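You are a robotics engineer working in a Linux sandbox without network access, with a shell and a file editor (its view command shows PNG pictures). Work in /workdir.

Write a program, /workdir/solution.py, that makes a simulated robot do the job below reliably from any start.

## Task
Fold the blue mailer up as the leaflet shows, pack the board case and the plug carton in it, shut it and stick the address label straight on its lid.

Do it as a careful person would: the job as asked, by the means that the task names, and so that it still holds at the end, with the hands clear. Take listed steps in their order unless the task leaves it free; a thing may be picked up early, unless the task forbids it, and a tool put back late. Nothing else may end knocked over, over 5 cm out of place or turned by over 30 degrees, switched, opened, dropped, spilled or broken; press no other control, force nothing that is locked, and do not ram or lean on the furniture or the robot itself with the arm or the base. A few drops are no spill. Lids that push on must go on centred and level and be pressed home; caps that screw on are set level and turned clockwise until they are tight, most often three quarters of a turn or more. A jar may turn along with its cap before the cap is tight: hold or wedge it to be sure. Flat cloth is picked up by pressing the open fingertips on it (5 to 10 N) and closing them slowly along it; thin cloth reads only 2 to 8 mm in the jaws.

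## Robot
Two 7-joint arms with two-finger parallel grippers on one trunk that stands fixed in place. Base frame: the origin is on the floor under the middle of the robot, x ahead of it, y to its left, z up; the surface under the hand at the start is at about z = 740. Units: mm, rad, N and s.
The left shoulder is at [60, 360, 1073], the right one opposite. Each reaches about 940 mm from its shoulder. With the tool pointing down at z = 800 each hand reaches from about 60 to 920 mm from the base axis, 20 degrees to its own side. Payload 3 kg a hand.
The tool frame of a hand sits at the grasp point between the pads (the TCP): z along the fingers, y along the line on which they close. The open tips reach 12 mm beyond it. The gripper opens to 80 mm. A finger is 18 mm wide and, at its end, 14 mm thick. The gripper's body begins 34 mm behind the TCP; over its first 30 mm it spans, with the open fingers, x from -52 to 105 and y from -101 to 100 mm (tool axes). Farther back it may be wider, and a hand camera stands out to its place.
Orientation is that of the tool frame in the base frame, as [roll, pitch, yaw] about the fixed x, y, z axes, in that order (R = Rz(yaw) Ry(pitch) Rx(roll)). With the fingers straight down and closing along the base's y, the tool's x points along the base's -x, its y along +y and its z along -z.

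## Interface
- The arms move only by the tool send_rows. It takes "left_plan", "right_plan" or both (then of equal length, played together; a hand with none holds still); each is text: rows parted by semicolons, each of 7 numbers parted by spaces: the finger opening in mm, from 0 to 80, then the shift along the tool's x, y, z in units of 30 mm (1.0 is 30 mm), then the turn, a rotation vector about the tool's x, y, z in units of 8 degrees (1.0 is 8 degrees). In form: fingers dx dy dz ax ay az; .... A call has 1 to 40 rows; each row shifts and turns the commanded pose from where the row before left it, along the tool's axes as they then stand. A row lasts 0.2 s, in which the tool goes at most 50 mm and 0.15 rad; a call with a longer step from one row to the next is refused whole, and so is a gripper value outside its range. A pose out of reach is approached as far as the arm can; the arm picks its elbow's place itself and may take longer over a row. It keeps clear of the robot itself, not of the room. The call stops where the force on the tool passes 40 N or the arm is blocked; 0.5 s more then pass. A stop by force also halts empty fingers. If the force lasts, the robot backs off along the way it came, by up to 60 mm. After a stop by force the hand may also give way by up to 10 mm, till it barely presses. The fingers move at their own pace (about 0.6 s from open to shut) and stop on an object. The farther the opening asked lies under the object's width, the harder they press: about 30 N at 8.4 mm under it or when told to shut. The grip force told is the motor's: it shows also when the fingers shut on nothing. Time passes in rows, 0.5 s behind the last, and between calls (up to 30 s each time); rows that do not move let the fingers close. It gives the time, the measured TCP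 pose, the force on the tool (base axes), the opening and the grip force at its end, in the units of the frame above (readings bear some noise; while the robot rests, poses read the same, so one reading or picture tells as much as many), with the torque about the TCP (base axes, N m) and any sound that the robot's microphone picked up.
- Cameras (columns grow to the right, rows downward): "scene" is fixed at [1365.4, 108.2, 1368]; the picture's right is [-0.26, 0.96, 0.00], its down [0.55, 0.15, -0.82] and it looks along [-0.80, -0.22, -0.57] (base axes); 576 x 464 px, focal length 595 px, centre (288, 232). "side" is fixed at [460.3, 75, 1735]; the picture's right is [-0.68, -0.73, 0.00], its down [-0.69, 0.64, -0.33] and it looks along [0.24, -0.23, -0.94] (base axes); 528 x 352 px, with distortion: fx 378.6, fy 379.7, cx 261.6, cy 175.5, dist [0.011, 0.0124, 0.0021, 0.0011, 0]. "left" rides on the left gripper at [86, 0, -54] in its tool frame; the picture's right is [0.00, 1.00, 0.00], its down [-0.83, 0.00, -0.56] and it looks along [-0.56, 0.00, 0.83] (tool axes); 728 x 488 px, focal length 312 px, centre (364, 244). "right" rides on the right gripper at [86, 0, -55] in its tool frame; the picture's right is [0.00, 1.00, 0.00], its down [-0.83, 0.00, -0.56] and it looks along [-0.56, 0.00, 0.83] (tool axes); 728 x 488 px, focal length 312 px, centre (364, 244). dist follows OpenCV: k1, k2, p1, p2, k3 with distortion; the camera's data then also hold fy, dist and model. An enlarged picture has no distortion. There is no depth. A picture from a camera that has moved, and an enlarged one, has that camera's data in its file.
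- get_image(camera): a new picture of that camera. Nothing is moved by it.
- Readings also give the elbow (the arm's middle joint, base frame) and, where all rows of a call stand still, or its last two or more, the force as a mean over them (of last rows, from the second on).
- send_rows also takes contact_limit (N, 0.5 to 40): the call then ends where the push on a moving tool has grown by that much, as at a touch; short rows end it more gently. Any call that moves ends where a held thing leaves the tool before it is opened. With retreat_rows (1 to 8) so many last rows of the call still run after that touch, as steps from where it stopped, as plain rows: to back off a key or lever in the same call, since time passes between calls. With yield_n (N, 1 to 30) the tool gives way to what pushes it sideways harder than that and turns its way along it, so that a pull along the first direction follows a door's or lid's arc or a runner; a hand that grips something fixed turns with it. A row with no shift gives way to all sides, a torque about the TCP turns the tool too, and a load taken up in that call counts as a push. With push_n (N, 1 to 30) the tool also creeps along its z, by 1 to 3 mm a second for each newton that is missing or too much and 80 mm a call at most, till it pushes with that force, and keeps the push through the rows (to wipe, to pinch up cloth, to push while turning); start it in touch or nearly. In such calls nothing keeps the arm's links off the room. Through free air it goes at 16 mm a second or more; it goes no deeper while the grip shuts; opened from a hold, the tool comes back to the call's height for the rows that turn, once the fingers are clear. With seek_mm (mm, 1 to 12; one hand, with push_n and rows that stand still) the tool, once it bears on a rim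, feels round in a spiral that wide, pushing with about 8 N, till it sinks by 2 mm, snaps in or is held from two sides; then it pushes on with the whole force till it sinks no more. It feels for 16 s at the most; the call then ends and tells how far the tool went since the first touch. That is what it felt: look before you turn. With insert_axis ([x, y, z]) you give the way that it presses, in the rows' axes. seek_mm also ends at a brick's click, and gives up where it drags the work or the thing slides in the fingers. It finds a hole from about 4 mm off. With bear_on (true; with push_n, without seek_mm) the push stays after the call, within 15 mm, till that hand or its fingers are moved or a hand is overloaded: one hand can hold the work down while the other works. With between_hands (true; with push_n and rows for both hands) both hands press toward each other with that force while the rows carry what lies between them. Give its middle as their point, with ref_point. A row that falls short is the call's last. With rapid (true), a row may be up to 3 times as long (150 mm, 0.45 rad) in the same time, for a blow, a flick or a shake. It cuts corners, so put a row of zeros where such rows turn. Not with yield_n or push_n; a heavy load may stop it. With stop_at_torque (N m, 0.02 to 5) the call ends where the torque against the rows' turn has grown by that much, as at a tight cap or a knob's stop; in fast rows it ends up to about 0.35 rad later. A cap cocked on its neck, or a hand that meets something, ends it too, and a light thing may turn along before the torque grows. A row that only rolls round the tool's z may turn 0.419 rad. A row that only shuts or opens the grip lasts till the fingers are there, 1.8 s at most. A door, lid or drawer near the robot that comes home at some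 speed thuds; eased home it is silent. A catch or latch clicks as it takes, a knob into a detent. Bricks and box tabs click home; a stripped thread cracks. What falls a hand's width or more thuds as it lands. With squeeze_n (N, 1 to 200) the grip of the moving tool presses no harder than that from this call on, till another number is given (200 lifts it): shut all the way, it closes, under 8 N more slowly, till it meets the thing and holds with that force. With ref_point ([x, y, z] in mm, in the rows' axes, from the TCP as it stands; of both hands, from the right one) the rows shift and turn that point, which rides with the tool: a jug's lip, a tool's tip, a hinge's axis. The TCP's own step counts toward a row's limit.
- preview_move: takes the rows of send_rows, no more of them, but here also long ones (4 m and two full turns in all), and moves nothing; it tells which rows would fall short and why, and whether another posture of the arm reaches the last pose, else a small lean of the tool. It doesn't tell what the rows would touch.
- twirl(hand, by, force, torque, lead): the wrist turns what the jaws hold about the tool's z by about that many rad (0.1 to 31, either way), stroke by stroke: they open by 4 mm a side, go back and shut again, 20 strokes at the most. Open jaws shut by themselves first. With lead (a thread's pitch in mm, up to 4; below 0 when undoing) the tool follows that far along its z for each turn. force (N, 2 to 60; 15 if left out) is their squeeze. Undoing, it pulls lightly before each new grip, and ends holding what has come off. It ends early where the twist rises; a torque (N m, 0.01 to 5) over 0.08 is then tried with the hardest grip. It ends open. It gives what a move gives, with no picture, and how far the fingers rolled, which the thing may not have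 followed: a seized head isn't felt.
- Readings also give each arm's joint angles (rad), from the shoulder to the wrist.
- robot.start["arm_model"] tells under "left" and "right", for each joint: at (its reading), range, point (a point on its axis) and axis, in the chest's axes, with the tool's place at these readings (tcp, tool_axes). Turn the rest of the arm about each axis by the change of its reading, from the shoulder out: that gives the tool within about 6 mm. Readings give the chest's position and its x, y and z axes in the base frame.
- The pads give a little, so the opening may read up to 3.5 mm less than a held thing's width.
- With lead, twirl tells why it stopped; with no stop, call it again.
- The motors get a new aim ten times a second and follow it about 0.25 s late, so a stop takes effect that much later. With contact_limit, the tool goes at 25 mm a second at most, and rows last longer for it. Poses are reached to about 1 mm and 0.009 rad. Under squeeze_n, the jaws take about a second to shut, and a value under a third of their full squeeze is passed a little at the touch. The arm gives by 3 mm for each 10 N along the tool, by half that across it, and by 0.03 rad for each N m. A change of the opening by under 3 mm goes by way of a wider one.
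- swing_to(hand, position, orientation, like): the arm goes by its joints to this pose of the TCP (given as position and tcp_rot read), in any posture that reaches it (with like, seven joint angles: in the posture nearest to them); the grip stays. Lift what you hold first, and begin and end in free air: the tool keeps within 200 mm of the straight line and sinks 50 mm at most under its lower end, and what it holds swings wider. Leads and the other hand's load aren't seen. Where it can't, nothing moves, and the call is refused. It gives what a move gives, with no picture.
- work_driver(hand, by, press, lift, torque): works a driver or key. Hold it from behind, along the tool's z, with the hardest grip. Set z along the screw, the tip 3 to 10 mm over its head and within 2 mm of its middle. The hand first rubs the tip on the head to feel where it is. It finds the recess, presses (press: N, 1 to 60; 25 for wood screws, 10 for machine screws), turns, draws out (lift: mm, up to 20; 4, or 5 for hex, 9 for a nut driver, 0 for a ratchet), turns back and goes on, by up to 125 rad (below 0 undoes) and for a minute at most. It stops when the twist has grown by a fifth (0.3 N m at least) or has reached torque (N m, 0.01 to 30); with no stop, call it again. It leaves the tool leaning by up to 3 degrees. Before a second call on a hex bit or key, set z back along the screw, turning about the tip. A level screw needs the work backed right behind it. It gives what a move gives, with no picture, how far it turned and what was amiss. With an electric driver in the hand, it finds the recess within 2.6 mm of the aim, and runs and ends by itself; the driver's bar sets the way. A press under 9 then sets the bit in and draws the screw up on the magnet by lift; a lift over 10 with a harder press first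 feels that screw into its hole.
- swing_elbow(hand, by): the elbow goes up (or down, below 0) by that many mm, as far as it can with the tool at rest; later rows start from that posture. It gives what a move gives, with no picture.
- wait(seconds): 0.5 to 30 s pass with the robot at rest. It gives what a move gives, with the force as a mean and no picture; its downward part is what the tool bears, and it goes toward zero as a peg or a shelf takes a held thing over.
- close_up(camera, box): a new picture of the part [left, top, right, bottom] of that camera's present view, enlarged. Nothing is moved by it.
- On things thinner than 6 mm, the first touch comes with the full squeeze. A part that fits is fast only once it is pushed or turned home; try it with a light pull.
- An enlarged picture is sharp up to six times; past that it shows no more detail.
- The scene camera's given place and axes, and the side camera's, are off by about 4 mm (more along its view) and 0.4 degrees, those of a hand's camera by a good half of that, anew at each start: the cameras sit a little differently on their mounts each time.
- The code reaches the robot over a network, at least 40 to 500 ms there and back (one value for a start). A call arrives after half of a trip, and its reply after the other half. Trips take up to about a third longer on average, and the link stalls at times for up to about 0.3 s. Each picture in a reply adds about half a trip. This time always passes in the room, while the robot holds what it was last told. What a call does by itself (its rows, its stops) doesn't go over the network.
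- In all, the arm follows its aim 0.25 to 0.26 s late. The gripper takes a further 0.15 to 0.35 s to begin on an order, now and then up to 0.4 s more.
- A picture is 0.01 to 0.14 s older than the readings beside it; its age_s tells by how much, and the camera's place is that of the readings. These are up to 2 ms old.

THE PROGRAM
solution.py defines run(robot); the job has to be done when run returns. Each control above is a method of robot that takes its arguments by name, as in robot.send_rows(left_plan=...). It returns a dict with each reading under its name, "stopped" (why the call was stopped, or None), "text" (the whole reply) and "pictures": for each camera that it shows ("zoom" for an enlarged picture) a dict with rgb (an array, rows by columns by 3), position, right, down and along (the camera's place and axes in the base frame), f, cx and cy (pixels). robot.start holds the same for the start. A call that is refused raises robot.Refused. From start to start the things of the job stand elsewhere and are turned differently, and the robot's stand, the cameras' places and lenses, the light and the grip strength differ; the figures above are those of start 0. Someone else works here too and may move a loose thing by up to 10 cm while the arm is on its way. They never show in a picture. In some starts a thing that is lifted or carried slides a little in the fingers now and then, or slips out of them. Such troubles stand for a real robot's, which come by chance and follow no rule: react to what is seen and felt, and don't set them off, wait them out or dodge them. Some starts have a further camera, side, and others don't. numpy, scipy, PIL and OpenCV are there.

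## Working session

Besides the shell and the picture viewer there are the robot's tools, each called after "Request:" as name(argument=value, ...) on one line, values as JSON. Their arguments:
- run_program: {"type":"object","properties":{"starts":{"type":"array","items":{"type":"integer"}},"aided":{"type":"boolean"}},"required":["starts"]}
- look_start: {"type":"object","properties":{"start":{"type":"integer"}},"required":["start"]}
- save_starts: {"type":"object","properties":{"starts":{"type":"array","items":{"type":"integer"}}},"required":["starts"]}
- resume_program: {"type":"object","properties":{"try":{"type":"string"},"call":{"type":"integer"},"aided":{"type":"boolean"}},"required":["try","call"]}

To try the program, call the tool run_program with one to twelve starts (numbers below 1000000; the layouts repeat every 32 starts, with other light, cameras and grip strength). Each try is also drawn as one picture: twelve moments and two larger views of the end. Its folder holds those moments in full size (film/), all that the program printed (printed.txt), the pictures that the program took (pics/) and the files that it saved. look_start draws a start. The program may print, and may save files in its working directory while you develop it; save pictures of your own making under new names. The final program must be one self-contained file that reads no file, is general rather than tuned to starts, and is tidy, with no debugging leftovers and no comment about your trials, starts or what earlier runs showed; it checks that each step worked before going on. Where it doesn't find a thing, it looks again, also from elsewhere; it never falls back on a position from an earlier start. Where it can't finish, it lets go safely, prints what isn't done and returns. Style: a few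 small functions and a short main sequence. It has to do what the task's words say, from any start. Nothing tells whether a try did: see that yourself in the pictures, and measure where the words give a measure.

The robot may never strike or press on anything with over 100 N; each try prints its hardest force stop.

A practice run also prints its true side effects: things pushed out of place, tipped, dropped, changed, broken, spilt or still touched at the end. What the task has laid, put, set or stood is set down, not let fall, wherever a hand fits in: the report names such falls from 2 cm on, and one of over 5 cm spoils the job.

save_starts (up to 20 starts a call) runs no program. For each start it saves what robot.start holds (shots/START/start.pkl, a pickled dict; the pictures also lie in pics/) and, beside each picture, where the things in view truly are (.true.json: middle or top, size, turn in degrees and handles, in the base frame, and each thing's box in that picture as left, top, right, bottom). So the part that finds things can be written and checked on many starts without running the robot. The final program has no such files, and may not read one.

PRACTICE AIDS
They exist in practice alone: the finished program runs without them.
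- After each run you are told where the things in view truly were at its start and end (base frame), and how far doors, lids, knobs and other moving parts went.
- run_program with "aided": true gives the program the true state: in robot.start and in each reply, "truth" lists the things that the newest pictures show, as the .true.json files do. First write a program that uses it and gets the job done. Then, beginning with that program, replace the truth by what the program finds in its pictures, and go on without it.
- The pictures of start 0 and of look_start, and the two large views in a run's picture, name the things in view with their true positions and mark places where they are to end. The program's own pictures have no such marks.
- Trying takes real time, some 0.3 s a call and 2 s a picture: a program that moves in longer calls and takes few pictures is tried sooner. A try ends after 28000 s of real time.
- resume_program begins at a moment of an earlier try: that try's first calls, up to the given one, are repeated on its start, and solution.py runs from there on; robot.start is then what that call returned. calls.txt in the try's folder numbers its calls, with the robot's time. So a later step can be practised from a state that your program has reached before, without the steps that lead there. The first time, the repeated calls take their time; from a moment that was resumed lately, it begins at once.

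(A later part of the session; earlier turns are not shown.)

```bash
cd /workdir && cat dev/job.py
```

```text
HINGE_X, HINGE_Y, HINGE_Z = 93.3, 56.3, 1.5
LID = 60.3          # height of the shut lid
CARRY = 92          # height of the fingertips with an item that is to pass over the walls
STILL = ((),) * 3
OUTWARD = {'left': 1, 'right': -1}


def stand(arms, hand):
    """Lowers the fingertips until they just touch the table, or to its level where they are past its edge."""
    x, y, _ = arms.goal(hand)
    for z in (.5, -.3, -1.1, -1.9):
        arms.go(hand, ((x, y, z),), *STILL, step=3)
        if arms.force(hand)[2] > 1.6:
            return arms.go(hand, ((x, y, z + (arms.force(hand)[2] - .5) * GIVE[2]),))
    arms.go(hand, ((x, y, z + .5 - arms.tip(hand)[2] + arms.off[hand][2]),), *STILL)


def press(arms, hand, gap, force):
    """Presses down on what lies about gap below the fingertips."""
    arms.go(hand, (arms.goal(hand) - (gap + 1 + force * GIVE[2]) * UP,), *STILL, step=4)
    arms.bear(hand, force * UP, axes=(.6, .6, 1), tolerance=3)


def nudge(arms, hand, out, push):
    """Creeps inward until an edge pushes back, apart from the drag of the table under the fingertips."""
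    for _ in range(10):
        f = arms.force(hand)
        missing = push + np.clip(f[2], 0, 4) - f @ out
        if missing < 1:
            return True
        arms.go(hand, (arms.goal(hand) - .5 * missing * out + max(0, f[2] - 1.5) * GIVE * UP,), (), ())
    return False


def lift_edge(arms, hand, out, radius, push, angle, lean=0.0):
    """Raises a flat panel by rubbing its edge upward. The hand stands on the table 5 mm outside the edge.
    The first stroke only leaves the edge standing clear of the table; the second takes it higher up the finger."""
    foot, R = arms.goal(hand), arms.facing(hand)

    def arc(rest, a, slack=0.0):
        tip = Rotation.from_rotvec(np.cross(UP, out) * lean * max(0, a - 15), degrees=True).as_matrix()
        turn = radius * ((cos(a) - cos(rest)) * out + (sin(a) - sin(rest)) * UP)
        return corner + turn + FINGER * tip @ out + slack * out, tip @ R
    for rest, top in ((0, 29), (4, angle)):
        arms.go(hand, (foot - 6 * out,), *STILL, step=3)
        need(nudge(arms, hand, out, push), 'the finger does not feel the edge')
        corner = arms.goal(hand) - FINGER * out
        arms.go(hand, *[arc(rest, a) for a in np.linspace(rest, top, int(top / 4))], step=12)
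        if not rest:
            arms.go(hand, *[arc(0, 29 - 3 * k, k) for k in range(1, 8)], (foot + 3 * UP + 3 * out, R), (foot,), step=12)


def stance(arms, holder, worker):
    """Where along the front wall the worker goes, and the holder's pose on the blank for a given y, z and lean."""
    x, xs, tilt, spread = 55, (0, -20, -5), 0, 70
    if radius(holder, arms.frame.o) > 790:
        x, xs, tilt, spread = 25, (-120, -38, -55), 12, 0
    elif arms.frame.into(SHOULDER[worker])[1] < 0:
        x, xs = -55, (20, 20, 15)
    return x, lambda y, z, lean: ((np.interp(y, (-200, -80, -32), xs), y, z + tilt / 5), tool(-90, lean, tilt), spread)


def push_blank(arms, hand):
    """The fingertips stand behind a back ear and push the blank toward its front."""
    back = arms.goal(hand), arms.facing(hand), arms.aim[hand][2]
    arms.go(hand, ((131, -126, 60), tool(-90, -2), 0), ((131, -126, 8),), *STILL)
    stand(arms, hand)
    arms.go(hand, (arms.goal(hand) + (0, 25, 0),), *STILL, step=4)
    arms.go(hand, ((131, -104, 10),), ((131, -104, 60),), back, *STILL)


def crease_back(arms, holder, worker):
    """The holder keeps the back wall down while the worker lifts the blank's front, which then stays in the air."""
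    x, hold = stance(arms, holder, worker)
    arms.move({worker: [((x, 134, 8),), *STILL], holder: [hold(-74, 12, 22), *STILL]})
    stand(arms, worker)
    press(arms, holder, 6.5, 16)
    lift_edge(arms, worker, vec(0, 1, 0), 170.8, 5, 84, lean=.4)
    arms.go(worker, ((x, 60, 150),), ((x, 140, 120),), ((x, 150, 60), tool(180, -10, 34)))


def raise_front(arms, holder, worker, gap):
    """The worker goes under the front wall's edge, at the height gap, and swings it over while the holder presses the floor down."""
    def finger(y, z):
        return vec(x, y, z) + FINGER * vec(0, cos(34), -sin(34)), tool(180, -10, 34)

    def behind(a):
        r = np.interp(a, (45, 110, 150), (52, 45, 43))
        return finger(HINGE_Y + r * cos(a), HINGE_Z + r * sin(a))
    x, hold = stance(arms, holder, worker)
    arms.move({holder: [hold(-80, 30, 22), hold(-80, 100, 14), hold(8, 100, 14), hold(8, 56, 14)],
               worker: [finger(130, gap + 2), finger(92, gap)]}, step=20)
    arms.move({holder: [hold(10, 26, 14), hold(12, 10, 14), *STILL], worker: [finger(92, 42), behind(44)]}, step=4)
    press(arms, holder, 5.5, 18)
    arms.go(worker, *[behind(a) for a in range(50, 96, 5)], (), behind(70), behind(44), step=6)
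    arms.go(holder, hold(12, 12, 14), hold(-32, 12, 8), *STILL, step=10)
    press(arms, holder, 8, 22)
    arms.go(worker, *[behind(a) for a in range(50, 156, 5)], *STILL, step=6)
    arms.robot.wait(seconds=20)
    arms.go(worker, *[behind(a) for a in range(140, 59, -10)], ((x, 125, 90),))
    arms.go(holder, hold(-28, 30, 0), hold(-28, 200, 0), hold(-200, 260, 0))


def pinch_front(arms, hand, x, lean, z):
    R = tool(180, lean)
    arms.go(hand, ((x - 66 * sin(lean), 68, z + 66), R, 46), ((x, 66, z),), *STILL)
    arms.go(hand, ((x, HINGE_Y, z), R, 0), *STILL)
    need(arms.grips(hand, 3.5), 'the front wall is not between the fingers')


def let_go(arms, hand, facing=None):
    """Opens the fingers, takes the palm forward from the lid, and draws back along the tool."""
    p, R = arms.goal(hand) + (0, 11, 0), arms.facing(hand) if facing is None else facing
    arms.go(hand, (None, None, 46), *STILL, *STILL, (p, R), (p - 70 * R[:, 2],))


def raise_back(arms, holder, worker, start, x, side, lean, tilt):
    """The holder presses on a side panel while the worker swings the lid, and with it the back wall, forward."""
    def behind(a):
        R = tool(-90, np.interp(a, (40, 90, 125, 160), (0, 42, 42, 22)), side * np.interp(a, (90, 125), (1, .7)))
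        r = np.interp(a, (40, 90, 125, 150), (219, 194, 74, 66))
        touch = vec(x, -HINGE_Y - r * cos(a), HINGE_Z + r * sin(a))
        return touch + 10 * R[:, 0] + np.interp(a, (40, 90), (26, 0)) * R[:, 2], R
    arms.move({holder: [((-196, 48, 150), tool(188, lean, tilt), 0), ((-196, 28, 16),), *STILL],
               worker: [((x, -266, 200), tool(-90, 0, side), 0), (behind(start - 3)[0] - (0, 6, 0), behind(start - 3)[1])]})
    press(arms, holder, 12 - tilt / 5 - lean / 10, 20)
    arms.go(worker, *[behind(a) for a in np.linspace(start - 3, 90, 12)], step=20)
    arms.go(worker, *[behind(a) for a in np.linspace(92, 125, 8)], step=20)
    arms.go(worker, *[behind(a) for a in range(128, 150, 3)], *STILL)
    for a in (152, 155, 158, 161, 164):
        arms.go(worker, behind(a), *STILL)
        if arms.force(worker)[2] > 25:
            break
    arms.robot.wait(seconds=25)
    arms.go(worker, *[behind(a) for a in np.linspace(150, 110, 6)], ((x, -140, 150),), ((2 * x, -200, 260), tool(-90, 0, side)), step=25)
    arms.go(holder, ((-196, 32, 60),), ((-170, 70, 120), tool(180, lean - 3)))


def slide(arms, hand, target):
    """Slides the box, held by a wall, to the target frame; a half turn is made clockwise."""
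    p, R, start = arms.goal(hand), arms.facing(hand), arms.frame
    turn = wrap(target.yaw - start.yaw + 36) - 36
    frames = [Frame(start.o + k * (target.o - start.o), start.yaw + k * turn, start.side) for k in np.linspace(0, 1, 10)]
    arms.frame = end = frames[-1]
    arms.go(hand, *[(end.into(f.out(p)), end.tool_into(f.tool_out(R))) for f in frames], *STILL, step=15, turn=5)


def forward(arms, hand):
    """How far a hand leans toward the box's front; an arm that comes from behind has to clear the upright lid."""
    return 23 if arms.frame.into(SHOULDER[hand])[1] < 0 else 14


def fold_ears(arms, hand):
    back = [((125, -34, 30), tool(-5, 31, -7), 78), ((125, -17, 33), tool(5, 35, 0), 78), ((116, -9, 35), tool(25, 31, 5), 68),
            ((102, -2, 35), tool(41, 26, 14), 59), ((83, 2, 32), tool(57, 22, 21), 52),
            ((60, -2, 31), tool(73, 23, 23), 48), ((44, -11, 31), tool(84, 24, 24), 48),
            ((31, -25, 30), tool(94, 25, 25), 48)]
    arms.go(hand, ((190, -100, 150), tool(0, 33, -12), 0), ((170, -114, 50),), ((118, -114, 40),), *STILL, step=25)
    arms.go(hand, (None, None, 80), *STILL, ((118, -102, 40),), *STILL, step=5)
    arms.go(hand, ((170, -110, 46),), ((185, -70, 90),), ((170, -36, 50), *back[0][1:]), ((155, -36, 34),), *STILL, step=20)
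    arms.go(hand, back[0], *STILL, step=10)
    for b in back[1:]:
        arms.go(hand, b, (), (), step=8, turn=5)
    arms.robot.wait(seconds=4)
    arms.go(hand, *back[-2:3:-1], ((105, 0, 45),), ((135, 10, 110),), ((165, 85, 90), tool(90, forward(arms, hand) - 3), 80), step=15)

    def front(a):
        return vec(90 + 47 + 36 * cos(a), HINGE_Y - 36 * sin(a), 30),
    arms.go(hand, front(-60), *STILL)
    arms.go(hand, *[front(a) for a in range(-40, 121, 10)], *STILL, step=5)
    arms.robot.wait(seconds=4)
    arms.go(hand, *[front(a) for a in range(110, 20, -15)], ((175, 30, 90),), ((185, 40, 130), tool(50, 10)), *STILL)


def raise_side(arms, holder, worker):
    """The holder tips the box, so that the worker gets a finger under the side panel's edge and swings it up."""
    def corner(x, z, side, less=13, g=0):
        R = tool(90, lean - less, side)
        return vec(x, 6, z) + (FINGER + g / 2) * R[:, 1], R, g
    p, R = arms.goal(holder), arms.facing(holder)
    pivot, tip, lean = vec(-110, 0, 0), rot('y', -9), forward(arms, worker)
    arms.move({holder: [(pivot + tip @ (arms.tip(holder) - pivot), tip @ R)]}, turn=3)
    arms.move({worker: [corner(222, 110, 22), corner(220, 28, 22), *STILL]})
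    arms.go(worker, corner(204, 28, 22), *STILL, step=5)
    arms.move({holder: [(p, R)], worker: [corner(195, 28, 22)]}, step=3, turn=3)
    arms.go(worker, corner(184, 46, 24), corner(171, 60, 26), corner(158, 70, 26), *STILL, step=6)
    arms.go(worker, corner(136, 80, 26), corner(115, 85, 25), corner(93, 88, 22), *STILL, step=6)
    arms.go(worker, corner(72, 95, 18, 13, 35), corner(52, 88, 15, 8, 70), *STILL, step=5)
    arms.go(worker, corner(42, 76, 14, 3, 70), corner(38, 66, 12, 0, 70), *STILL, step=5)


def straddle(arms, hand):
    lean = forward(arms, hand)
    arms.go(hand, ((88, 6, 47), tool(90, lean, 8)), *STILL, step=4)
    for x, z, side, g in ((77, 47, 4, 46), (80, 39, 0, 37), (83, 34, 0, 28)):
        arms.go(hand, ((x, 6, z), tool(90, lean, side), g), *STILL, step=4)


def lock_side(arms, hand):
    """Pinches the double wall together and rocks it, which works the tabs down into their slots; then presses them home."""
    arms.clicks, lean = 0, forward(arms, hand)
    stroke = [(89, 12, 6), (90, 0, 6), (90, 0, 0), (91, -6, 0), (89, 12, 14)]
    for x, side, g in [(84, -6, 24), (86, -6, 17), (87, 0, 14), (88, 6, 11)] + 3 * stroke:
        if arms.clicks < 2:
            arms.go(hand, ((x, 6, 33), tool(90, lean, side), g), *STILL, step=4, turn=3)
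    arms.go(hand, (None, None, 40), *STILL, ((90, 34, 100), tool(90, lean)), (None, None, 0), *STILL, ((86, 6, 72),), *STILL)
    for z in range(66, 50, -2):
        arms.go(hand, ((86, 6, z),), *STILL)
        if arms.force(hand)[2] > 15:
            break
    arms.go(hand, ((86, 20, 110),), ((170, 50, 150), tool(60, lean - 3), 60), *STILL)


def pinch_side(arms, hand, lean):
    arms.go(hand, ((89, 40, 110), tool(90, lean), 40), ((89, 20, 42),), *STILL)
    arms.go(hand, (None, None, 0), *STILL)
    need(arms.grips(hand, 10), 'the side wall is not between the fingers')


def radius(hand, p):
    return np.linalg.norm((p - SHOULDER[hand])[:2])


def reaching(hand, p, z, tilt):
    """Pose with the closed fingers' lowest corner over a far point; the tool leans toward the shoulder no more than it must."""
    heading, r = bearing(p - SHOULDER[hand]), radius(hand, p)
    R = tool(heading, -np.interp(r, (762, 792, 832, 872, 891), (8, 12, 25, 38, 46)), tilt)
    touch = vec(*p[:2], z) - np.clip(r - 891, 0, 20) * vec(cos(heading), sin(heading), 0)
    return touch + R[:, :2] @ (vec(6, 11) * np.clip(10 * R[2, :2], -1, 1)), R, 0


def draw_nearer(arms, hand, spot, end, tilt):
    """Presses on an item, behind its middle so that it does not tip, and drags it as long as the finger stays on top."""
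    length, z = np.linalg.norm(end - spot), 15
    way = np.linspace(spot, end, 2 + int(length / 45)) + 5 * (spot - end) / length
    arms.go(hand, reaching(hand, way[0], 28, tilt), *STILL)
    for k, p in enumerate(way):
        arms.go(hand, reaching(hand, p, z, tilt), *STILL, step=10 if k else 4)
        arms.bear(hand, 6 * UP, axes=UP, tolerance=1.5)
        z += arms.goal(hand)[2] - reaching(hand, p, z, tilt)[0][2]
        if arms.force(hand)[2] < 2:
            break
    arms.go(hand, reaching(hand, p, 110, tilt), *STILL)


def above(hand, item, z):
    """Pose from which the jaws close across an item, with the camera on the shoulder's side."""
    back = bearing(SHOULDER[hand] - item.o)
    heading = back + wrap(item.yaw - back, 180)
    return vec(item.o[0] + 7 * cos(heading), item.o[1] + 7 * sin(heading), z), tool(heading, 4), 80


def take(arms, hand, item):
    arms.go(hand, above(hand, item, 30), *STILL)
    need(not arms.go(hand, above(hand, item, 6), *STILL, step=8, contact_limit=10), 'the fingers have met something')
    arms.go(hand, (None, None, 0), *STILL)
    need(arms.width(hand) > 30, 'the fingers have shut on nothing')
    arms.go(hand, above(hand, item, CARRY)[:2], *STILL, step=20)


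def put_in(arms, hand, x, width):
    arms.go(hand, ((x, 10, CARRY),), ((x, 6, 80),), *STILL, step=30)
    for z in (26, *range(20, 8, -2)):
        if arms.grips(hand, width) and arms.force(hand)[2] < 3:
            arms.go(hand, ((x, 6, z),), *STILL, step=10)
    arms.go(hand, (None, None, width + 9), *STILL)
    arms.go(hand, ((x, 12, 75),), ((x, 16, 100), None, 80), *STILL)


def fold_wing(arms, hand):
    """With the hand level, the front finger swings the wing round, and the jaws then pinch it flat on the lid."""
    def front_finger(a, g):
        r, corner = (np.interp(a, (0, 90), (38, 44)), FINGER) if a <= 90 else (30, 0)
        return vec(85 + r * cos(a) + 1.5 * sin(a), -54 + r * sin(a) - 1.5 * cos(a) - corner - g / 2, 118), tool(0, 70), g
    arms.go(hand, ((215, -60, 150), tool(0, 35), 36), ((175, -110, 145), tool(0, 50)), ((140, -108, 132), tool(0, 62)), front_finger(-20, 36), *STILL)
    arms.go(hand, *[front_finger(a, 36) for a in range(-10, 91, 10)], *STILL, step=6)
    for a, g in ((105, 35), (120, 31), (135, 26), (150, 20), (165, 13)):
        arms.go(hand, front_finger(a, g), *STILL, step=5)
    arms.go(hand, ((55, -52, 118), None, 0), *STILL)
    arms.go(hand, front_finger(130, 34), *STILL, front_finger(100, 40), ((130, -45, 125),), ((165, -40, 135), tool(0, 60)), ((215, -20, 150), tool(0, 30)), step=15)


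def flap_point(lid, flap, r):
    """A point on the tuck flap's outer face, r from its crease, and that face's normal."""
    a = lid + flap
    normal = vec(0, -cos(a), sin(a))
    return vec(-28, -55.3 + 109 * sin(lid) + r * sin(a), 61.2 + 109 * cos(lid) + r * cos(a)) + 1.5 * normal, normal


def on_flap(lid, flap, r, lean=14, side=-12):
    """Pose in which the closed fingertips' rounded edge bears on the tuck flap."""
    (touch, normal), R = flap_point(lid, flap, r), tool(90, lean, side)
    return touch + 4 * normal - 5 * np.sign(normal @ -R[:, 0]) * R[:, 0] + 4 * R[:, 2], R, 0


def under_flap(lid, flap, lean):
    """Pose in which the flap's free edge rests against the side of the closed fingers."""
    R = tool(90, lean, -12)
    return flap_point(lid, flap, 50)[0] + 9 * R[:, 0] + 10 * R[:, 2], R, 0


def hold_wall_down(arms, hand):
    """Keeps the slanted fingertips on the side wall's top; they push inward too, so as not to slip off it."""
    if arms.force(hand)[2] < 15 or np.linalg.norm(arms.tip(hand) - (93, 0, 62)) > 8:
        arms.go(hand, ((150, 0, 120), tool(0, 38), 70), ((93, 0, 72),), *STILL)
        arms.go(hand, ((92, 0, 54),), *STILL, step=4)
    arms.bear(hand, vec(7, 0, 26), axes=(.6, .6, 1), tolerance=3)


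def swing_lid(arms, hand, start):
    arms.go(hand, ((-200, 30, 260), tool(120), 0), ((-150, -60, 260), tool(90, 0, -25)), ((-30, -95, 250),), on_flap(start - 8, 0, 36, 0, -25), *STILL)
    arms.go(hand, *[on_flap(a, 0, 38, 0, -25) for a in np.arange(start, 79, 6)], on_flap(82, 0, 42, 12), *STILL, step=15)


def crease_flap(arms, hand):
    """Bends the flap down over the front wall, then pushes its free edge up and in."""
    arms.go(hand, *[on_flap(88, a, 42, 12) for a in (0, 12, 24, 36, 46)], *STILL, step=4)
    for clear in range(1, 12, 2):
        p, R, _ = under_flap(87, 52, 11)
        arms.go(hand, (p + (0, clear, 0), R), *STILL, step=4)
        if arms.force(hand)[2] < 7:
            break
    for lid, flap, lean in ((80, 70, 12), (70, 86, 14), (62, 92, 16), (56, 98, 18), (50, 112, 20), (46, 124, 22)):
        arms.go(hand, under_flap(lid, flap, lean), *STILL, step=5)
    arms.robot.wait(seconds=6)
    arms.go(hand, under_flap(51, 100, 18), under_flap(53, 80, 14), under_flap(53, 60, 14), ((-28, 105, 115),), ((-40, 80, 140),), *STILL, step=8)


def tuck_flap(arms, hand, more):
    """Bends the flap in and draws the lid down by it, until its edge is behind the front wall."""
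    arms.go(hand, ((-40, 100, 160), tool(90, 14, -12), 0), ((-40, 80, 140),))
    for lid, flap in ((53, 55), (54, 75), (54, 90), (54, 105), (54, 120), (60, 122), (66, 121), (69, 117), (71, 112)):
        arms.go(hand, on_flap(lid, flap + more * (flap > 115), 29), *STILL, step=5)
    arms.go(hand, ((-28, 100, 70),), ((-28, 105, 115),), ((-40, 80, 140),), *STILL, step=10)


def press_lid(arms, holder, worker):
    """Presses the lid home and draws it forward, which squares the back wall."""
    arms.go(holder, ((110, 0, 90),), ((230, -20, 150),))
    arms.go(worker, ((0, 26, 140), tool(90, 4)), ((0, 26, 100),), *STILL, step=15)
    for z in (80, 68, 62, 59, 57, 55):
        arms.go(worker, ((0, 34, z),), *STILL, step=5)
        if arms.force(worker)[2] > 12:
            break
    arms.bear(worker, vec(0, -6, 13), tries=8, tolerance=1.5)
    arms.go(worker, ((0, 40, 140),), ((-200, 40, 150), tool(150), 80), *STILL)


def peel_label(arms, hand):
    """Pinches the label's overhanging end and lifts it off the feeder."""
    arms.go(hand, ((0, 62, 96), None, 26), ((0, 56, 80),), *STILL)
    arms.go(hand, ((0, 42, 77),), ((0, 30, 77),), *STILL, step=8)
    arms.go(hand, ((0, 30, 79), None, 14), *STILL, ((0, 30, 84), None, 0), *STILL)
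    arms.go(hand, ((0, 27, 100),), ((0, 22, 120),), ((0, 16, 140),), ((0, 16, 165),), step=6)


def lay_label(arms, holder, worker, x):
    """Lays the label down from its far end on; the worker holds it while the holder's finger slips out from under it."""
    def held(a):
        return (x, -43 + 71 * cos(a), LID + 71 * sin(a)), tool(180, 0, 50)
    arms.go(holder, (vec(0, 0, 40) + held(45)[0], held(45)[1]), *STILL)
    arms.go(holder, held(45), *STILL, step=5)
    arms.go(holder, *[held(a) for a in (38, 31, 24, 17, 11)], *STILL, step=3)
    arms.go(worker, ((x + 170, -70, 130), tool(-40, 36), 0), ((x + 45, -50, 95), tool(-55, 40)), ((x + 8, -26, LID + 14),), *STILL)
    press(arms, worker, 10, 6)
    p, R = arms.goal(holder), arms.facing(holder)
    arms.go(holder, (p - 6 * R[:, 1], R, 12), *STILL)
    arms.go(holder, (p - 6 * R[:, 1] + vec(0, 45, 0),), *STILL, step=4)
    arms.go(holder, ((x - 20, 80, 120),), ((-150, 40, 140), tool(150, -12, 40)), ((-210, -20, 150), tool(150)), ((-230, -20, 150), tool(170, 20)), turn=6)


def rub_label(arms, hand, x):
    arms.go(hand, (arms.goal(hand) + 15 * UP,), ((x, -32, LID + 12), tool(-90)))
    for y in (-32, -16, 0, 16, 32):
        for g in (0, 32):
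            arms.go(hand, ((x, y, LID + 7), None, g), (), ((x, y, LID + 2),), ((x, y, LID - 2.5),), *STILL)
            arms.go(hand, ((x, y, LID + 7),))
    arms.go(hand, ((x, 20, 130),), ((170, 20, 160), tool(0, 0), 80), *STILL)
```

```bash
cd /workdir && cat dev/core.py dev/eyes.py
```

```text
import contextlib
import itertools
import re

import cv2
import numpy as np
from scipy.optimize import least_squares
from scipy.spatial.transform import Rotation

HANDS = ('left', 'right')
SHOULDER = {'left': np.array([60., 360, 1073]), 'right': np.array([60., -360, 1073])}
TABLE = 740.0
TIP = 12.0          # the fingertips reach this far beyond the TCP
FINGER = 14.0       # thickness of a finger
ROWS = 24           # rows sent in one call
UP = np.array([0., 0, 1])
GIVE = np.array([.2, .2, .3])      # mm that an arm gives for each newton


class Trouble(Exception):
    """A step did not work."""


def need(condition, trouble):
    if not condition:
        raise Trouble(trouble)


def vec(*a):
    return np.array(a, float)


def sin(a):
    return np.sin(np.radians(a))


def cos(a):
    return np.cos(np.radians(a))


def wrap(a, period=360):
    return (a + period / 2) % period - period / 2


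def bearing(v):
    return np.degrees(np.arctan2(v[1], v[0]))


def rot(axis, a):
    return Rotation.from_euler(axis, a, degrees=True).as_matrix()


def tool(heading, lean=0, side=0):
    """Fingers down, camera toward heading; the top leans toward the camera and to its right."""
    return rot('z', heading) @ rot('y', lean) @ rot('x', side) @ np.diag([1., -1, -1])


def split(hand, p, R):
    """Heading (in the wrist's range, so that it can be interpolated) and tilt of a tool pose."""
    axis = np.cross([0, 0, 1], -R[:, 2])
    tilt = axis / (np.linalg.norm(axis) + 1e-12) * np.arctan2(np.linalg.norm(axis), -R[2, 2])
    x = Rotation.from_rotvec(-tilt).apply(R[:, 0])
    low = bearing(SHOULDER[hand] - p + 220 * R[:, 2]) % 360 - (225 if hand == 'left' else 135)
    return (bearing(x) - low) % 360 + low, tilt


class Frame:
    """A frame on the table. With side -1 its x is mirrored, so that one routine serves both ends of the box."""

    def __init__(self, origin, yaw, side=1):
        self.o, self.yaw, self.side = vec(*origin), yaw, side
        self.R = rot('z', yaw) * vec(side, 1, 1)

    def mirrored(self, side):
        return Frame(self.o, self.yaw, side)

    def at(self, x, y, yaw):
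        return Frame(self.out((x, y, 0)), self.yaw + yaw)

    def near(self, other, distance, angle):
        return np.linalg.norm(self.o - other.o) < distance and abs(wrap(self.yaw - other.yaw)) < angle

    def tool_out(self, R):
        return self.R @ R * vec(1, self.side, 1)

    def tool_into(self, R):
        return self.R.T @ R * vec(1, self.side, 1)

    def out(self, p):
        return self.o + np.asarray(p, float) @ self.R.T

    def into(self, p):
        return (np.asarray(p, float) - self.o) @ self.R


class Arms:
    """Both arms. A pose is (point midway between the fingertips, orientation, opening) in self.frame."""

    def __init__(self, robot):
        self.robot = robot
        self.frame = Frame((0, 0, 0), 0)
        self.now = robot.start if 'left_position' in robot.start else robot.wait(seconds=0.5)
        self.aim = {h: (*self.measured(h), self.now[h + '_grip_width']) for h in HANDS}
        self.off = {h: np.zeros(3) for h in HANDS}      # how far a free hand came to rest beside its aim
        self.clicks = 0

    def measured(self, hand):
        R = Rotation.from_euler('xyz', self.now[hand + '_tcp_rot']).as_matrix()
        return vec(*self.now[hand + '_position']) + TIP * R[:, 2], R

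    def tip(self, hand):
        return self.frame.into(self.measured(hand)[0])

    def goal(self, hand):
        return self.frame.into(self.aim[hand][0])

    def facing(self, hand):
        return self.frame.tool_into(self.aim[hand][1])

    def force(self, hand):
        return vec(*self.now[hand + '_wrist_force']) @ self.frame.R

    def width(self, hand):
        return self.now[hand + '_grip_width']

    def grips(self, hand, thickness):
        return abs(self.width(hand) - thickness) < 1.5 + .2 * thickness

    def absolute(self, hand, way):
        """The way's poses in the base frame; what a pose leaves out stays as it was."""
        poses = [self.aim[hand]]
        for p, R, g in ((*w, None, None, None)[:3] for w in way):
            p0, R0, g0 = poses[-1]
            poses.append((p0 if p is None else self.frame.out(p), R0 if R is None else self.frame.tool_out(R),
                          g0 if g is None else g))
        return poses[1:]

    def steps(self, hand, way, step, turn):
        out = []
        for (p0, R0, _), (p, R, g) in zip([self.aim[hand]] + way, way):
            (h0, t0), (h1, t1) = split(hand, p0, R0), split(hand, p, R)
            swing = abs(h1 - h0) + np.degrees(np.linalg.norm(t1 - t0))
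            n = int(max(np.linalg.norm(p - p0) / step, swing / turn)) + 1
            for k in np.arange(1, n + 1) / n:
                Q = Rotation.from_rotvec(t0 + k * (t1 - t0)).as_matrix() @ tool(h0 + k * (h1 - h0))
                out.append((p0 + k * (p - p0), Q, g))
        return out

    def plan(self, hand, poses):
        rows, start = [], (self.aim[hand][0] + self.off[hand], *self.aim[hand][1:])
        for (p0, R0, _), (p, R, g) in zip([start] + poses, poses):
            shift = R0.T @ (p - TIP * R[:, 2] - p0 + TIP * R0[:, 2]) / 30
            turn = Rotation.from_matrix(R0.T @ R).as_rotvec(degrees=True) / 8
            rows.append(' '.join(f'{x:.5f}' for x in (np.clip(g, 0, 80), *shift, *turn)))
        return ';'.join(rows)

    def arrive(self, hand, poses):
        self.aim[hand] = poses[-1]
        error = self.measured(hand)[0] - poses[-1][0]
        at_rest = len(poses) > 3 and np.allclose(poses[-4][0], poses[-1][0]) and np.linalg.norm(self.force(hand)) < 1.6
        self.off[hand] = .7 * error * (at_rest and 1.2 < np.linalg.norm(error) < 9)

    def play(self, ways, step, turn, retries, options):
        poses = {h: self.steps(h, way, step, turn) for h, way in ways.items()}
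        n = max(map(len, poses.values()))
        poses = {h: (p + p[-1:] * n)[:n] for h, p in poses.items()}
        for i in range(0, n, ROWS):
            idle = {h: [self.aim[h]] * 3 for h in HANDS if h not in ways}
            rows = {h + '_plan': self.plan(h, p[i:i + ROWS]) for h, p in poses.items()}
            self.now = self.robot.send_rows(**rows, **options)
            self.clicks += self.now['text'].count('click')
            for h, p in poses.items():
                self.arrive(h, p[i:i + ROWS])
            stopped = self.now['stopped']
            short = [h for h in HANDS if stopped or h + ' hand out of reach' in self.now['text']]
            for h in short:
                self.aim[h], self.off[h] = (*self.measured(h), self.aim[h][2]), np.zeros(3)
            row = i + ROWS
            if short and not stopped:
                retries -= .7
                need(retries >= 0, 'a place is out of reach')
            if stopped:
                for h, way in idle.items():
                    if np.linalg.norm(way[0][0] - self.aim[h][0]) > 1.5:
                        self.play({h: way}, 4, turn, retries - 1, {})
                if 'contact_limit' in options and 'limit at 40' not in stopped:
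                    return True
                retries -= .3 if 'left the tool' in stopped else 1
                need(retries >= 0, 'an arm is held up: ' + stopped)
                row, step = i + int((re.findall(r'row (\d+)', stopped) or [1])[0]) - 1, min(step, 10)
            for h in ways:
                self.raise_elbow(h)
            if short and row < n:
                return self.play({h: p[row:] + p[-1:] for h, p in poses.items()}, step, turn, retries, options)
        return False

    def raise_elbow(self, hand):
        """Turning the tool makes the elbow wander sideways; a free hand's elbow is brought back up."""
        p, R = self.aim[hand][:2]
        across = np.cross(p - 222 * R[:, 2] - SHOULDER[hand], UP)
        aside = (self.now[hand + '_elbow'] - SHOULDER[hand]) @ across / np.linalg.norm(across)
        if abs(aside) > 70 and np.linalg.norm(self.force(hand)) < 5 and not 1.5 < self.width(hand) < 13:
            self.now = self.robot.swing_elbow(hand=hand, by=200)
            for h in HANDS if self.now['stopped'] else ():
                self.off[h] = self.measured(h)[0] - self.aim[h][0]

    def move(self, ways, step=40, turn=8, retries=2, **options):
        """Takes each hand through its list of poses; tells whether a touch ended the move.
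        A stop by force slackens both arms, so the idle hand takes up its hold again before the move goes on."""
        return self.play({h: self.absolute(h, way) for h, way in ways.items()}, step, turn, retries, options)

    def go(self, hand, *way, **options):
        return self.move({hand: way}, **options)

    def bear(self, hand, force, axes=(1, 1, 1), tries=4, tolerance=2.0):
        """Shifts the hand's aim until it feels that force along the given axes."""
        for _ in range(tries):
            excess = (self.force(hand) - force) * axes
            if np.linalg.norm(excess) < tolerance:
                return True
            self.go(hand, (self.goal(hand) + excess * GIVE,), (), ())
        return False


# ---------------------------------------------------------------- the mailer's shape
# Box frame: origin under the middle of the floor, y toward the front wall. Outlines are those of the flat blank.

def mirror(half):
    return half + [(-x, y) for x, y in half[::-1]]


PANELS = {      # name: the panel it hangs on, a point of its crease, the crease's direction, outline
    'floor': (None, (0, 0), (1, 0), mirror([(93.3, -56.3), (93.3, 56.3)])),
    'front': ('floor', (0, 56.3), (1, 0), mirror([(90, 56.3), (90, 114.5), (11, 114.5), (8, 107), (2, 104)])),
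    'back': ('floor', (0, -56.3), (-1, 0), mirror([(89.6, -117), (89.6, -56.3)])),
    'lid': ('back', (0, -117), (-1, 0), mirror([(81.6, -226), (81.6, -117)])),
    'flap': ('lid', (0, -226), (-1, 0), mirror([(56, -276.4), (67, -273.7), (74.2, -265), (76.8, -253), (76.8, -226)]))}
for s in (1, -1):
    for name, parent, x, outline in (
            ('front ear', 'front', 90, [(90, 59), (141, 59), (141, 97.4), (116, 110.4), (90, 112)]),
            ('back ear', 'back', 90, [(90, -113), (116, -111.4), (141.3, -98.2), (141.3, -60), (90, -60)]),
            ('wing', 'lid', 82, [(82, -217.8), (131, -199.8), (131, -164), (119.5, -144.7), (103.5, -127.2), (88, -118.6), (82, -118)]),
            ('side', 'floor', 93.3, [(93.3, -57.5), (152.4, -57.5), (152.4, 57.5), (93.3, 57.5)]),
            ('rim', ('side', s), 152.4, [(152.4, -53.4), (158.5, -53.4), (158.5, 53.4), (152.4, 53.4)]),
            ('lining', ('rim', s), 158.5, [(158.5, -53.4), (214.5, -50.5), (214.5, 50.5), (158.5, 53.4)])):
        PANELS[name, s] = (parent, (s * x, 0), (0, -s), [(s * x, y) for x, y in outline[::s]])
CARD = 3.0
CAMERA_DOUBT = {'scene': vec(5, 5, 9, .4, .4, .4), 'left': vec(3, 3, 3, .3, .3, .3), 'right': vec(3, 3, 3, .3, .3, .3)}


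def trace(outline):
    """Points along a counterclockwise outline, each with its direction."""
    points, tangents = [], []
    for a, b in zip(outline, np.roll(outline, -1, 0)):
        n = int(np.linalg.norm(b - a) / 5) + 1
        points += [(*(a + (b - a) * (k + .5) / n), CARD / 2) for k in range(n)]
        tangents += [(*(b - a) / np.linalg.norm(b - a), 0)] * n
    return np.array(points), np.array(tangents)


TRACES = {name: trace(np.array(panel[3], float)) for name, panel in PANELS.items()}
CUTS = np.cumsum([len(points) for points, _ in TRACES.values()])[:-1]


def outlines(shape):
    """Points on all panels' outlines, with tangents and face normals, for the given place and crease angles."""
    placed, parts = {None: (rot('z', shape['yaw']), vec(shape['x'], shape['y'], TABLE))}, []
    for name, (parent, point, axis, _) in PANELS.items():
        turn, point = cv2.Rodrigues(np.radians(shape.get(name, 0)) * vec(*axis, 0))[0], vec(*point, CARD / 2)
        R, t = placed[parent]
        R, t = placed[name] = R @ turn, t + R @ (point - turn @ point)
        points, tangents = TRACES[name]
        parts.append((points @ R.T + t, tangents @ R.T, np.tile(R[:, 2], (len(points), 1))))
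    return [np.vstack(column) for column in zip(*parts)]


# ---------------------------------------------------------------- pictures

class View:
    """A picture with its camera; fix corrects the camera's place (mm) and axes (degrees)."""

    def __init__(self, camera, picture, fix=np.zeros(6)):
        self.camera, self.picture = camera, picture
        self.rgb = picture['rgb'].astype(np.float32)
        self.correct(fix)
        r, g, b = cv2.split(cv2.GaussianBlur(self.rgb, (0, 0), .8))
        self.tint = b - r
        self.blue = ((b > 1.45 * r + 8) & (b > 1.05 * g + 4)).astype(np.float32)
        self.small = self.blue[2::5, 2::5] > 0

    def correct(self, fix):
        axes = np.array([self.picture[k] for k in ('right', 'down', 'along')], float)
        self.origin = self.picture['position'] + fix[:3] @ axes
        self.axes = cv2.Rodrigues(np.radians(fix[3:]))[0] @ axes

    def project(self, points):
        q = (points - self.origin) @ self.axes.T
        return self.picture['f'] * q[..., :2] / np.maximum(q[..., 2:], 2) + (self.picture['cx'] - .5, self.picture['cy'] - .5)

    def shows(self, uv):
        return ((uv >= 0) & (uv <= np.array(self.blue.shape[::-1]) - 1)).all(-1)

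    def faces(self, points, normals):
        """The outlines moved to the card's faces that are turned to the camera."""
        return points + CARD / 2 * normals * np.sign(((self.origin - points) * normals).sum(1, keepdims=True))

    def silhouette(self, points, scale=1):
        mask = np.zeros(self.blue[scale // 2::scale, scale // 2::scale].shape, np.uint8)
        uv = np.clip((self.project(points) - scale // 2) / scale, -9000, 9000)
        for polygon in np.split(np.int32(16 * uv), CUTS):
            cv2.fillPoly(mask, [polygon], 1, shift=4)
        return mask

    def edges(self, shape, reach):
        """Looks across the expected silhouette, up to reach mm, for the place where blue ends.
        Gives the points tried, and for those found their numbers, image points, normals and tolerances."""
        points, tangents, normals = outlines(shape)
        points = self.faces(points, normals)
        uv = self.project(points)
        along = self.project(points + tangents) - uv
        out = along[:, ::-1] * (1, -1) / (np.linalg.norm(along, axis=1, keepdims=True) + 1e-9)
        out *= np.sign((out * (self.project(points + np.cross(tangents, normals)) - uv)).sum(1, keepdims=True))
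        depth = (points - self.origin) @ self.axes[2]
        scale = self.picture['f'] / np.maximum(depth, 30)
        mask = self.silhouette(points).astype(np.float32)
        i = np.flatnonzero((depth > 30) & self.shows(uv - 5 * out) & self.shows(uv + 5 * out) & (pick(mask, uv - 3 * out) > .5)
                           & (pick(mask, uv + 2 * out) + pick(mask, uv + (2 + scale[:, None] * 1.5) * out) < .5))
        if not len(i):
            return 0, i, uv[i], out[i], scale[i]
        offsets = np.linspace(-1, 1, 41) * (reach * scale[i, None] + 2)

        def across(image, shift):
            return pick(image, uv[i, None] + (offsets + shift)[..., None] * out[i, None])
        drop = (across(self.tint, -.7) - across(self.tint, .7)) * (across(self.blue, -3) > .6) * (across(self.blue, 2.5) < .4)
        best = np.argmax(drop * np.hanning(61)[10:51], 1)
        rows, near = np.arange(len(i)), np.abs(offsets - offsets[np.arange(len(i)), best, None]) < 1.5
        shift = (offsets * drop * near).sum(1) / ((drop * near).sum(1) + 1e-9)
        found = drop[rows, best] > 3
        return len(i), i[found], (uv[i] + shift[:, None] * out[i])[found], out[i][found], np.hypot(.4, .4 * scale[i])[found]


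def pick(image, uv):
    grid = np.float32(uv).reshape(len(uv), -1, 2)
    return cv2.remap(image, grid, None, cv2.INTER_LINEAR).reshape(uv.shape[:-1] + image.shape[2:])


def mismatch(views, shape):
    """How badly the shape's silhouette covers the blue. Blue that is missing counts less: an arm may hide it."""
    points, cost = outlines(shape)[0], 0
    for view in views:
        drawn = view.silhouette(points, 5) > 0
        cost += ((view.small & ~drawn).sum() + .4 * (drawn & ~view.small).sum()) / max(view.small.sum(), 400)
    return cost


def descend(cost, start, steps, scales=(4, 2, 1, .5, .25)):
    """Changes one value at a time, in ever smaller steps, while the cost falls."""
    best, lowest = start, cost(start)
    for scale in scales:
        for _ in range(8):
            before = lowest
            for key, sign in itertools.product(steps, (1, -1)):
                trial = {**best, key: best[key] + sign * scale * steps[key]}
                if (c := cost(trial)) < lowest:
                    best, lowest = trial, c
            if lowest == before:
                break
    return best


def rough_fit(views, shape, doubt):
    return descend(lambda s: mismatch(views, s) + .004 * sum(abs(s[k] - shape[k]) / doubt[k] for k in doubt), shape, doubt)


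def fine_fit(views, shape, doubt, fixes=None, reaches=(8, 4, 2)):
    """Fits the shape, and with fixes also the cameras, to the blue's edges. Gives it and the share of edges that agree."""
    keys, cameras = list(doubt), list(fixes or ())
    spread = np.concatenate([[doubt[k] for k in keys]] + [CAMERA_DOUBT[c] for c in cameras])

    def unpack(z):
        z = z * spread
        for camera, fix in zip(cameras, z[len(keys):].reshape(-1, 6)):
            fixes[camera] = fix
            for view in views:
                if view.camera == camera:
                    view.correct(fix)
        return {**shape, **{k: shape[k] + dz for k, dz in zip(keys, z)}}

    def errors(z):
        points, _, normals = outlines(unpack(z))
        return np.concatenate([((view.project(view.faces(points[i], normals[i])) - uv) * out).sum(1) / tolerance
                               for view, (_, i, uv, out, tolerance) in zip(views, found)])
    z = np.zeros(len(spread))
    for reach in reaches:
        found = [view.edges(unpack(z), reach) for view in views]
        z = least_squares(lambda z: np.r_[errors(z), 3 * z], z, loss='cauchy', f_scale=reach / 2, max_nfev=8).x
    return unpack(z), (np.abs(errors(z)) < 2.5).sum() / max(sum(f[0] for f in found), 150)


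def from_above(view, image, middle, half, grain):
    """An image of the view, redrawn on the level plane through middle; also gives each pixel's place."""
    x, y = np.meshgrid(*[np.arange(-half, half + 1, grain)] * 2)
    places = middle + np.dstack([x, y, 0 * x])
    return pick(image, view.project(places)), places


def flat_guesses(views):
    """Places for the flat blank, all round the middle of the largest patch of blue."""
    blue, places = max((from_above(v, v.blue, vec(550, 0, TABLE), 700, 5) for v in views), key=lambda found: found[0].sum())
    _, _, stats, middles = cv2.connectedComponentsWithStats(cv2.blur(blue, (3, 3)).round().astype(np.uint8))
    if len(stats) < 2:
        return []
    u, v = middles[1 + stats[1:, 4].argmax()].astype(int)
    return [dict(x=places[v, u, 0] - 48 * sin(a), y=places[v, u, 1] + 48 * cos(a), yaw=a) for a in range(-180, 180, 8)]


def table_edge(views, label):
    """The table's edge that the label points to, as a frame abreast of the label. The table is redder than the floor."""
    def step(angle, distances):
        frame, total = Frame(label.o, label.yaw + angle), 0
        line = np.dstack(np.meshgrid(np.arange(-60, 600, 8.), distances, 0)[:3])
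        for view, warmth in zip(views, warmths):
            inner, outer = (view.project(frame.out(line + (0, d, 0))) for d in (-7, 7))
            clear = view.shows(inner) & view.shows(outer) & (pick(view.blue, inner) + pick(view.blue, outer) == 0)
            total += (np.clip(pick(warmth, inner) - pick(warmth, outer), -.02, .02) * clear).sum(1)
        return cv2.blur(total, (1, 5)).max(), angle, distances[cv2.blur(total, (1, 5)).argmax()]
    warmths = [(c[..., 0] - c[..., 1]) / (c.sum(2) + 30) for c in (cv2.blur(v.rgb, (3, 3)) for v in views)]
    _, angle, distance = max(step(a, np.arange(150, 450, 2.)) for a in range(-40, 41))
    return Frame(Frame(label.o, label.yaw + angle).out((0, distance, 0)), label.yaw + angle)


# ---------------------------------------------------------------- the printed things

WOOD, BLUE, BLACK, WHITE, GREY = (135, 125, 100), (45, 80, 130), (38, 40, 42), (205, 205, 185), (150, 150, 135)
PRINTS = {      # name: height of its top, and its patches from the lowest up as half width, y from, y to, colour
    'board case': (17, [(38, -27, 27, BLACK), (29.7, -17, 17, (180, 165, 40)), (21, -14, 0, GREY)]),
    'plug carton': (16, [(31.5, -19.7, 19.7, WHITE), (31.5, 8, 19.7, (55, 130, 65))]),
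    'address label': (0, [(33, -42, 42, WHITE), (23, 12, 28, (110, 110, 100))])}
FEEDER = 75.0
CONTRAST = np.float32([[.33, .33, .33], [2, -2, 0], [.5, .5, -1]])      # brightness, red to green, yellow to blue


def paint(name, points, ground):
    """The colours that the thing shows at points of its own frame. The label's barcode end overhangs its dark feeder."""
    colours = np.full(points.shape, ground, np.float32)
    for half, low, high, colour in [(60, -100, 18, BLACK)] * (name == 'address label' and ground == WOOD) + PRINTS[name][1]:
        colours[(np.abs(points[..., 0]) <= half) & (points[..., 1] >= low) & (points[..., 1] <= high)] = colour
    return cv2.transform(colours, CONTRAST)


def match(view, name, middle, within, ground):
    """The best place for the thing's print in a view, on the level plane through middle; gives likeness and frame."""
    half, _, high, _ = PRINTS[name][1][0]
    size = 4 * int(max(half, high) / 4 + 3)
    detail = view.picture['f'] / np.linalg.norm(middle - view.origin)
    image = cv2.transform(cv2.GaussianBlur(view.rgb, (0, 0), detail), CONTRAST)
    picture, places = from_above(view, image, middle, within + size, 4)
    square, guesses = from_above(view, image, np.zeros(3), size, 4)[1], []
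    for yaw in range(-180, 180, 15):
        scores = cv2.matchTemplate(picture, paint(name, square @ rot('z', yaw), ground), cv2.TM_CCOEFF_NORMED)
        _, score, _, (u, v) = cv2.minMaxLoc(scores)
        guesses.append((score, yaw, *places[v + size // 4, u + size // 4, :2]))
    points = np.dstack(np.meshgrid(np.arange(-half - 6, half + 6.1, .5), np.arange(-high - 6, high + 6.1, .5), 0))
    colours, points = cv2.GaussianBlur(paint(name, points, ground), (0, 0), 2.5)[::3, ::3].copy(), points[::3, ::3].copy()

    def likeness(s):
        seen = pick(image, view.project(Frame((s['x'], s['y'], middle[2]), s['yaw']).out(points)))
        return cv2.matchTemplate(seen, colours, cv2.TM_CCOEFF_NORMED)[0, 0]
    fits = [descend(lambda s: -likeness(s), dict(x=x, y=y, yaw=yaw), dict(x=.7, y=.7, yaw=1)) for _, yaw, x, y in sorted(guesses)[-2:]]
    best = max(fits, key=likeness)
    return likeness(best), Frame((best['x'], best['y'], TABLE), best['yaw'])


class Eyes:
    """The three cameras, and what is known of the mailer's place and crease angles."""

    def __init__(self, robot):
        self.robot, self.shape = robot, {}
        self.table = self.label = self.corner = None
        self.fixes = {camera: np.zeros(6) for camera in CAMERA_DOUBT}

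    def look(self):
        return [View(c, self.robot.get_image(camera=c)['pictures'][c], fix) for c, fix in self.fixes.items()]

    def find_blank(self, views):
        """Finds the flat blank, and sets the cameras right by its outline."""
        guesses, doubt = flat_guesses(views), dict(x=8, y=8, yaw=3)
        if not guesses:
            return False
        guess = rough_fit(views, min(guesses, key=lambda s: mismatch(views, s)), doubt)
        shape, agreement = fine_fit(views, guess, doubt, self.fixes, (14, 8, 4, 2))
        self.shape = {**dict.fromkeys(PANELS, 0.), **shape}
        return agreement > .7

    def find_mailer(self, views, expected):
        """Finds the mailer where it is expected, else anywhere near. The creases named may have any angle."""
        shape = {**self.shape, **expected}
        doubt = {'front': 3, 'back': 3, 'lid': 2, 'flap': 3, **dict.fromkeys(expected, 10), 'x': 5, 'y': 5, 'yaw': 2}
        fits = [fine_fit(views, rough_fit(views, shape, doubt), doubt)]
        if fits[0][1] < .6:
            shifts = itertools.product(range(-120, 121, 20), range(-120, 121, 20), (-20, 0, 20))
            moved = min(({**shape, 'x': shape['x'] + x, 'y': shape['y'] + y, 'yaw': shape['yaw'] + a} for x, y, a in shifts),
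                        key=lambda s: mismatch(views, s))
            fits.append(fine_fit(views, rough_fit(views, moved, doubt), doubt))
        best, agreement = max(fits, key=lambda fit: fit[1])
        self.shape = best if agreement > .4 else shape
        return agreement > .4

    def box(self, side=1):
        return Frame((self.shape['x'], self.shape['y'], TABLE), self.shape['yaw'], side)

    def find(self, views, name, near, within, ground=WOOD):
        """The frame of a printed thing that lies at the height of near, or None."""
        likeness, frame = max((match(v, name, near + PRINTS[name][0] * UP, within, ground) for v in views), key=lambda m: m[0])
        return frame if likeness > .72 else None
```

```bash
cd /workdir && RUN=068 ./lc 117 358 402 220; ls runs/068_start117/pics | tail -60 | head -5; ls runs/068_start117/pics | awk -F_ '$1>=370 && $1<=402' | grep png | tr '\n' ' '
```

```text
#358 fold_wing<turn_wings_in t820 L[77 -41 118] g35 f[2 -0 -0] fr[0 0 7] M[615,6,743]/90/1 wl=112 
#359 fold_wing<turn_wings_in t822 L[70 -41 117] g31 f[2 0 -0] fr[0 -1 6] L=0 M[615,6,742]/90/1 wl=124 
#360 fold_wing<turn_wings_in t824 L[63 -43 118] g26 f[1 0 0] fr[0 -1 7] L=-3 M[615,6,742]/89/0 wl=134 
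#361 fold_wing<turn_wings_in t827 L[58 -46 119 ] g18 f[0 -0 1] fr[-1 -1 7] L=-1 M[615,6,741]/89/0 wl=151 
#362 fold_wing<turn_wings_in t829 L[54 -49 118] g13 f[0 0 0 ] fr[-1 -1 7] M[615,6,742]/89/0 wl=161 
#363 fold_wing<turn_wings_in t830 L[54 -51 118] g6 f[1 -0 0] fr[-1 0 7] M[615,6,742]/90/0 wl=172 
#364 fold_wing<turn_wings_in t834 L[214 -20 151 ] g40 f[0 0 -0] fr[1 -2 7] M[614,8,741]/90/0 
#365 let_go<leave_front t839 R[-33 69 107 ] g46 f[-0 -0 -0] wl=95 
#366 leave_front<turn_wings_in t842 R[-214 28 151] g80 f[0 -0 -0] 
SEE mailer True cpu0 (614,6,-269) err(0,-2,0.9) front=89 back=91 lid=-1 flap=-0 frontE+=90 backE+=90 wing+=88 side+=88 frontE-=90 backE-=90 side-=92 
#370 grip_front<turn_wings_in t850 L[-37 75 106] g40 f[-1 -0 -0] 
#371 pinch_front<grip_front t852 L[-22 62 38] g46 f[0 0 -0] 
#372 pinch_front<grip_front t854 L[-25 56 37] g3 f[0 0 0] M[614,8,742]/91/0 
#373 bear<turn_wings_in t856 L[-25 56 37] g3 f[-0 1 4] M[614,9,741]/91/0 
#374 bear<turn_wings_in t857 L[-25 56 37] g3 f[-1 0 7] 
#375 bear<turn_wings_in t859 L[-25 56 37] g3 f[0 -1 6] M[614,9,742]/91/0 
SEE mailer False cpu1 (614,6,-269) err(0,-3,-0.1) front=89 back=91 lid=-1 flap=-0 frontE+=90 backE+=90 wing+=88 side+=88 frontE-=90 backE-=90 side-=92 
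#379 look_round<<genexpr> t865 fl[0 0 6] R[197 3 236] g80 f[0 -0 0] 
#383 look_round<<genexpr> t869 fl[0 -1 8] R[213 37 150] g80 f[0 0 0] 
SEE mailer False cpu1 (614,6,-269) err(0,-3,-0.1) front=89 back=91 lid=-1 flap=-0 frontE+=90 backE+=90 wing+=88 side+=88 frontE-=90 backE-=90 side-=92 
#384 look_round<<genexpr> t874 fl[0 -1 7] R[201 3 241] g80 f[0 0 1] 
#388 look_round<<genexpr> t878 fl[0 -1 6] R[216 37 152] g80 f[-0 -0 0] 
SEE mailer False cpu1 (614,6,-269) err(0,-3,-0.1) front=89 back=91 lid=-1 flap=-0 frontE+=90 backE+=90 wing+=88 side+=88 frontE-=90 backE-=90 side-=92 
PRINT Trouble in turning the wings in: the mailer is not to be seen
#389 back_off t882 L[557 31 37] g15 f[0 0 0] M[614,9,741]/91/0 
#390 back_off t886 L[555 38 112] g80 f[-1 0 -0] 
#391 back_off t888 R[579 -210 153] g80 f[-0 0 -0] 
#392 back_off t890 R[578 -207 150] g80 f[0 -0 0] 
SEE mailer False cpu1 (614,6,-269) err(0,-3,-0.1) front=89 back=91 lid=-1 flap=-0 frontE+=90 backE+=90 wing+=88 side+=88 frontE-=90 backE-=90 side-=92 
#396 look_round<<genexpr> t896 L[613 208 238] g80 f[0 0 0] R[615 -194 240] g80 f[-0 -1 -0] 
#400 look_round<<genexpr> t901 L[553 36 113 ] g80 f[0 0 -0] R[582 -205 150] g80 f[0 -0 0] 
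SEE mailer True cpu0 (614,8,-269) err(0,-1,0.5) front=89 back=91 lid=0 flap=-0 frontE+=90 backE+=90 wing+=88 side+=90 frontE-=90 backE-=90 side-=90 
STEP 10 turn_wings_in() call 400 t901 
#401 grip_front<turn_wings_in t906 L[-40 74 105] g80 f[-0 0 -0] M[604,17,741]/85/0 wl=75 
#402 pinch_front<grip_front t908 L[-23 68 38] g45 f[0 -0 0] 
495_left.json
495_left.png
496_right.json
496_right.png
498_scene.json
372_scene.png 373_left.png 374_right.png 376_scene.png 377_left.png 378_right.png 387_scene.png 388_left.png 389_right.png 
```

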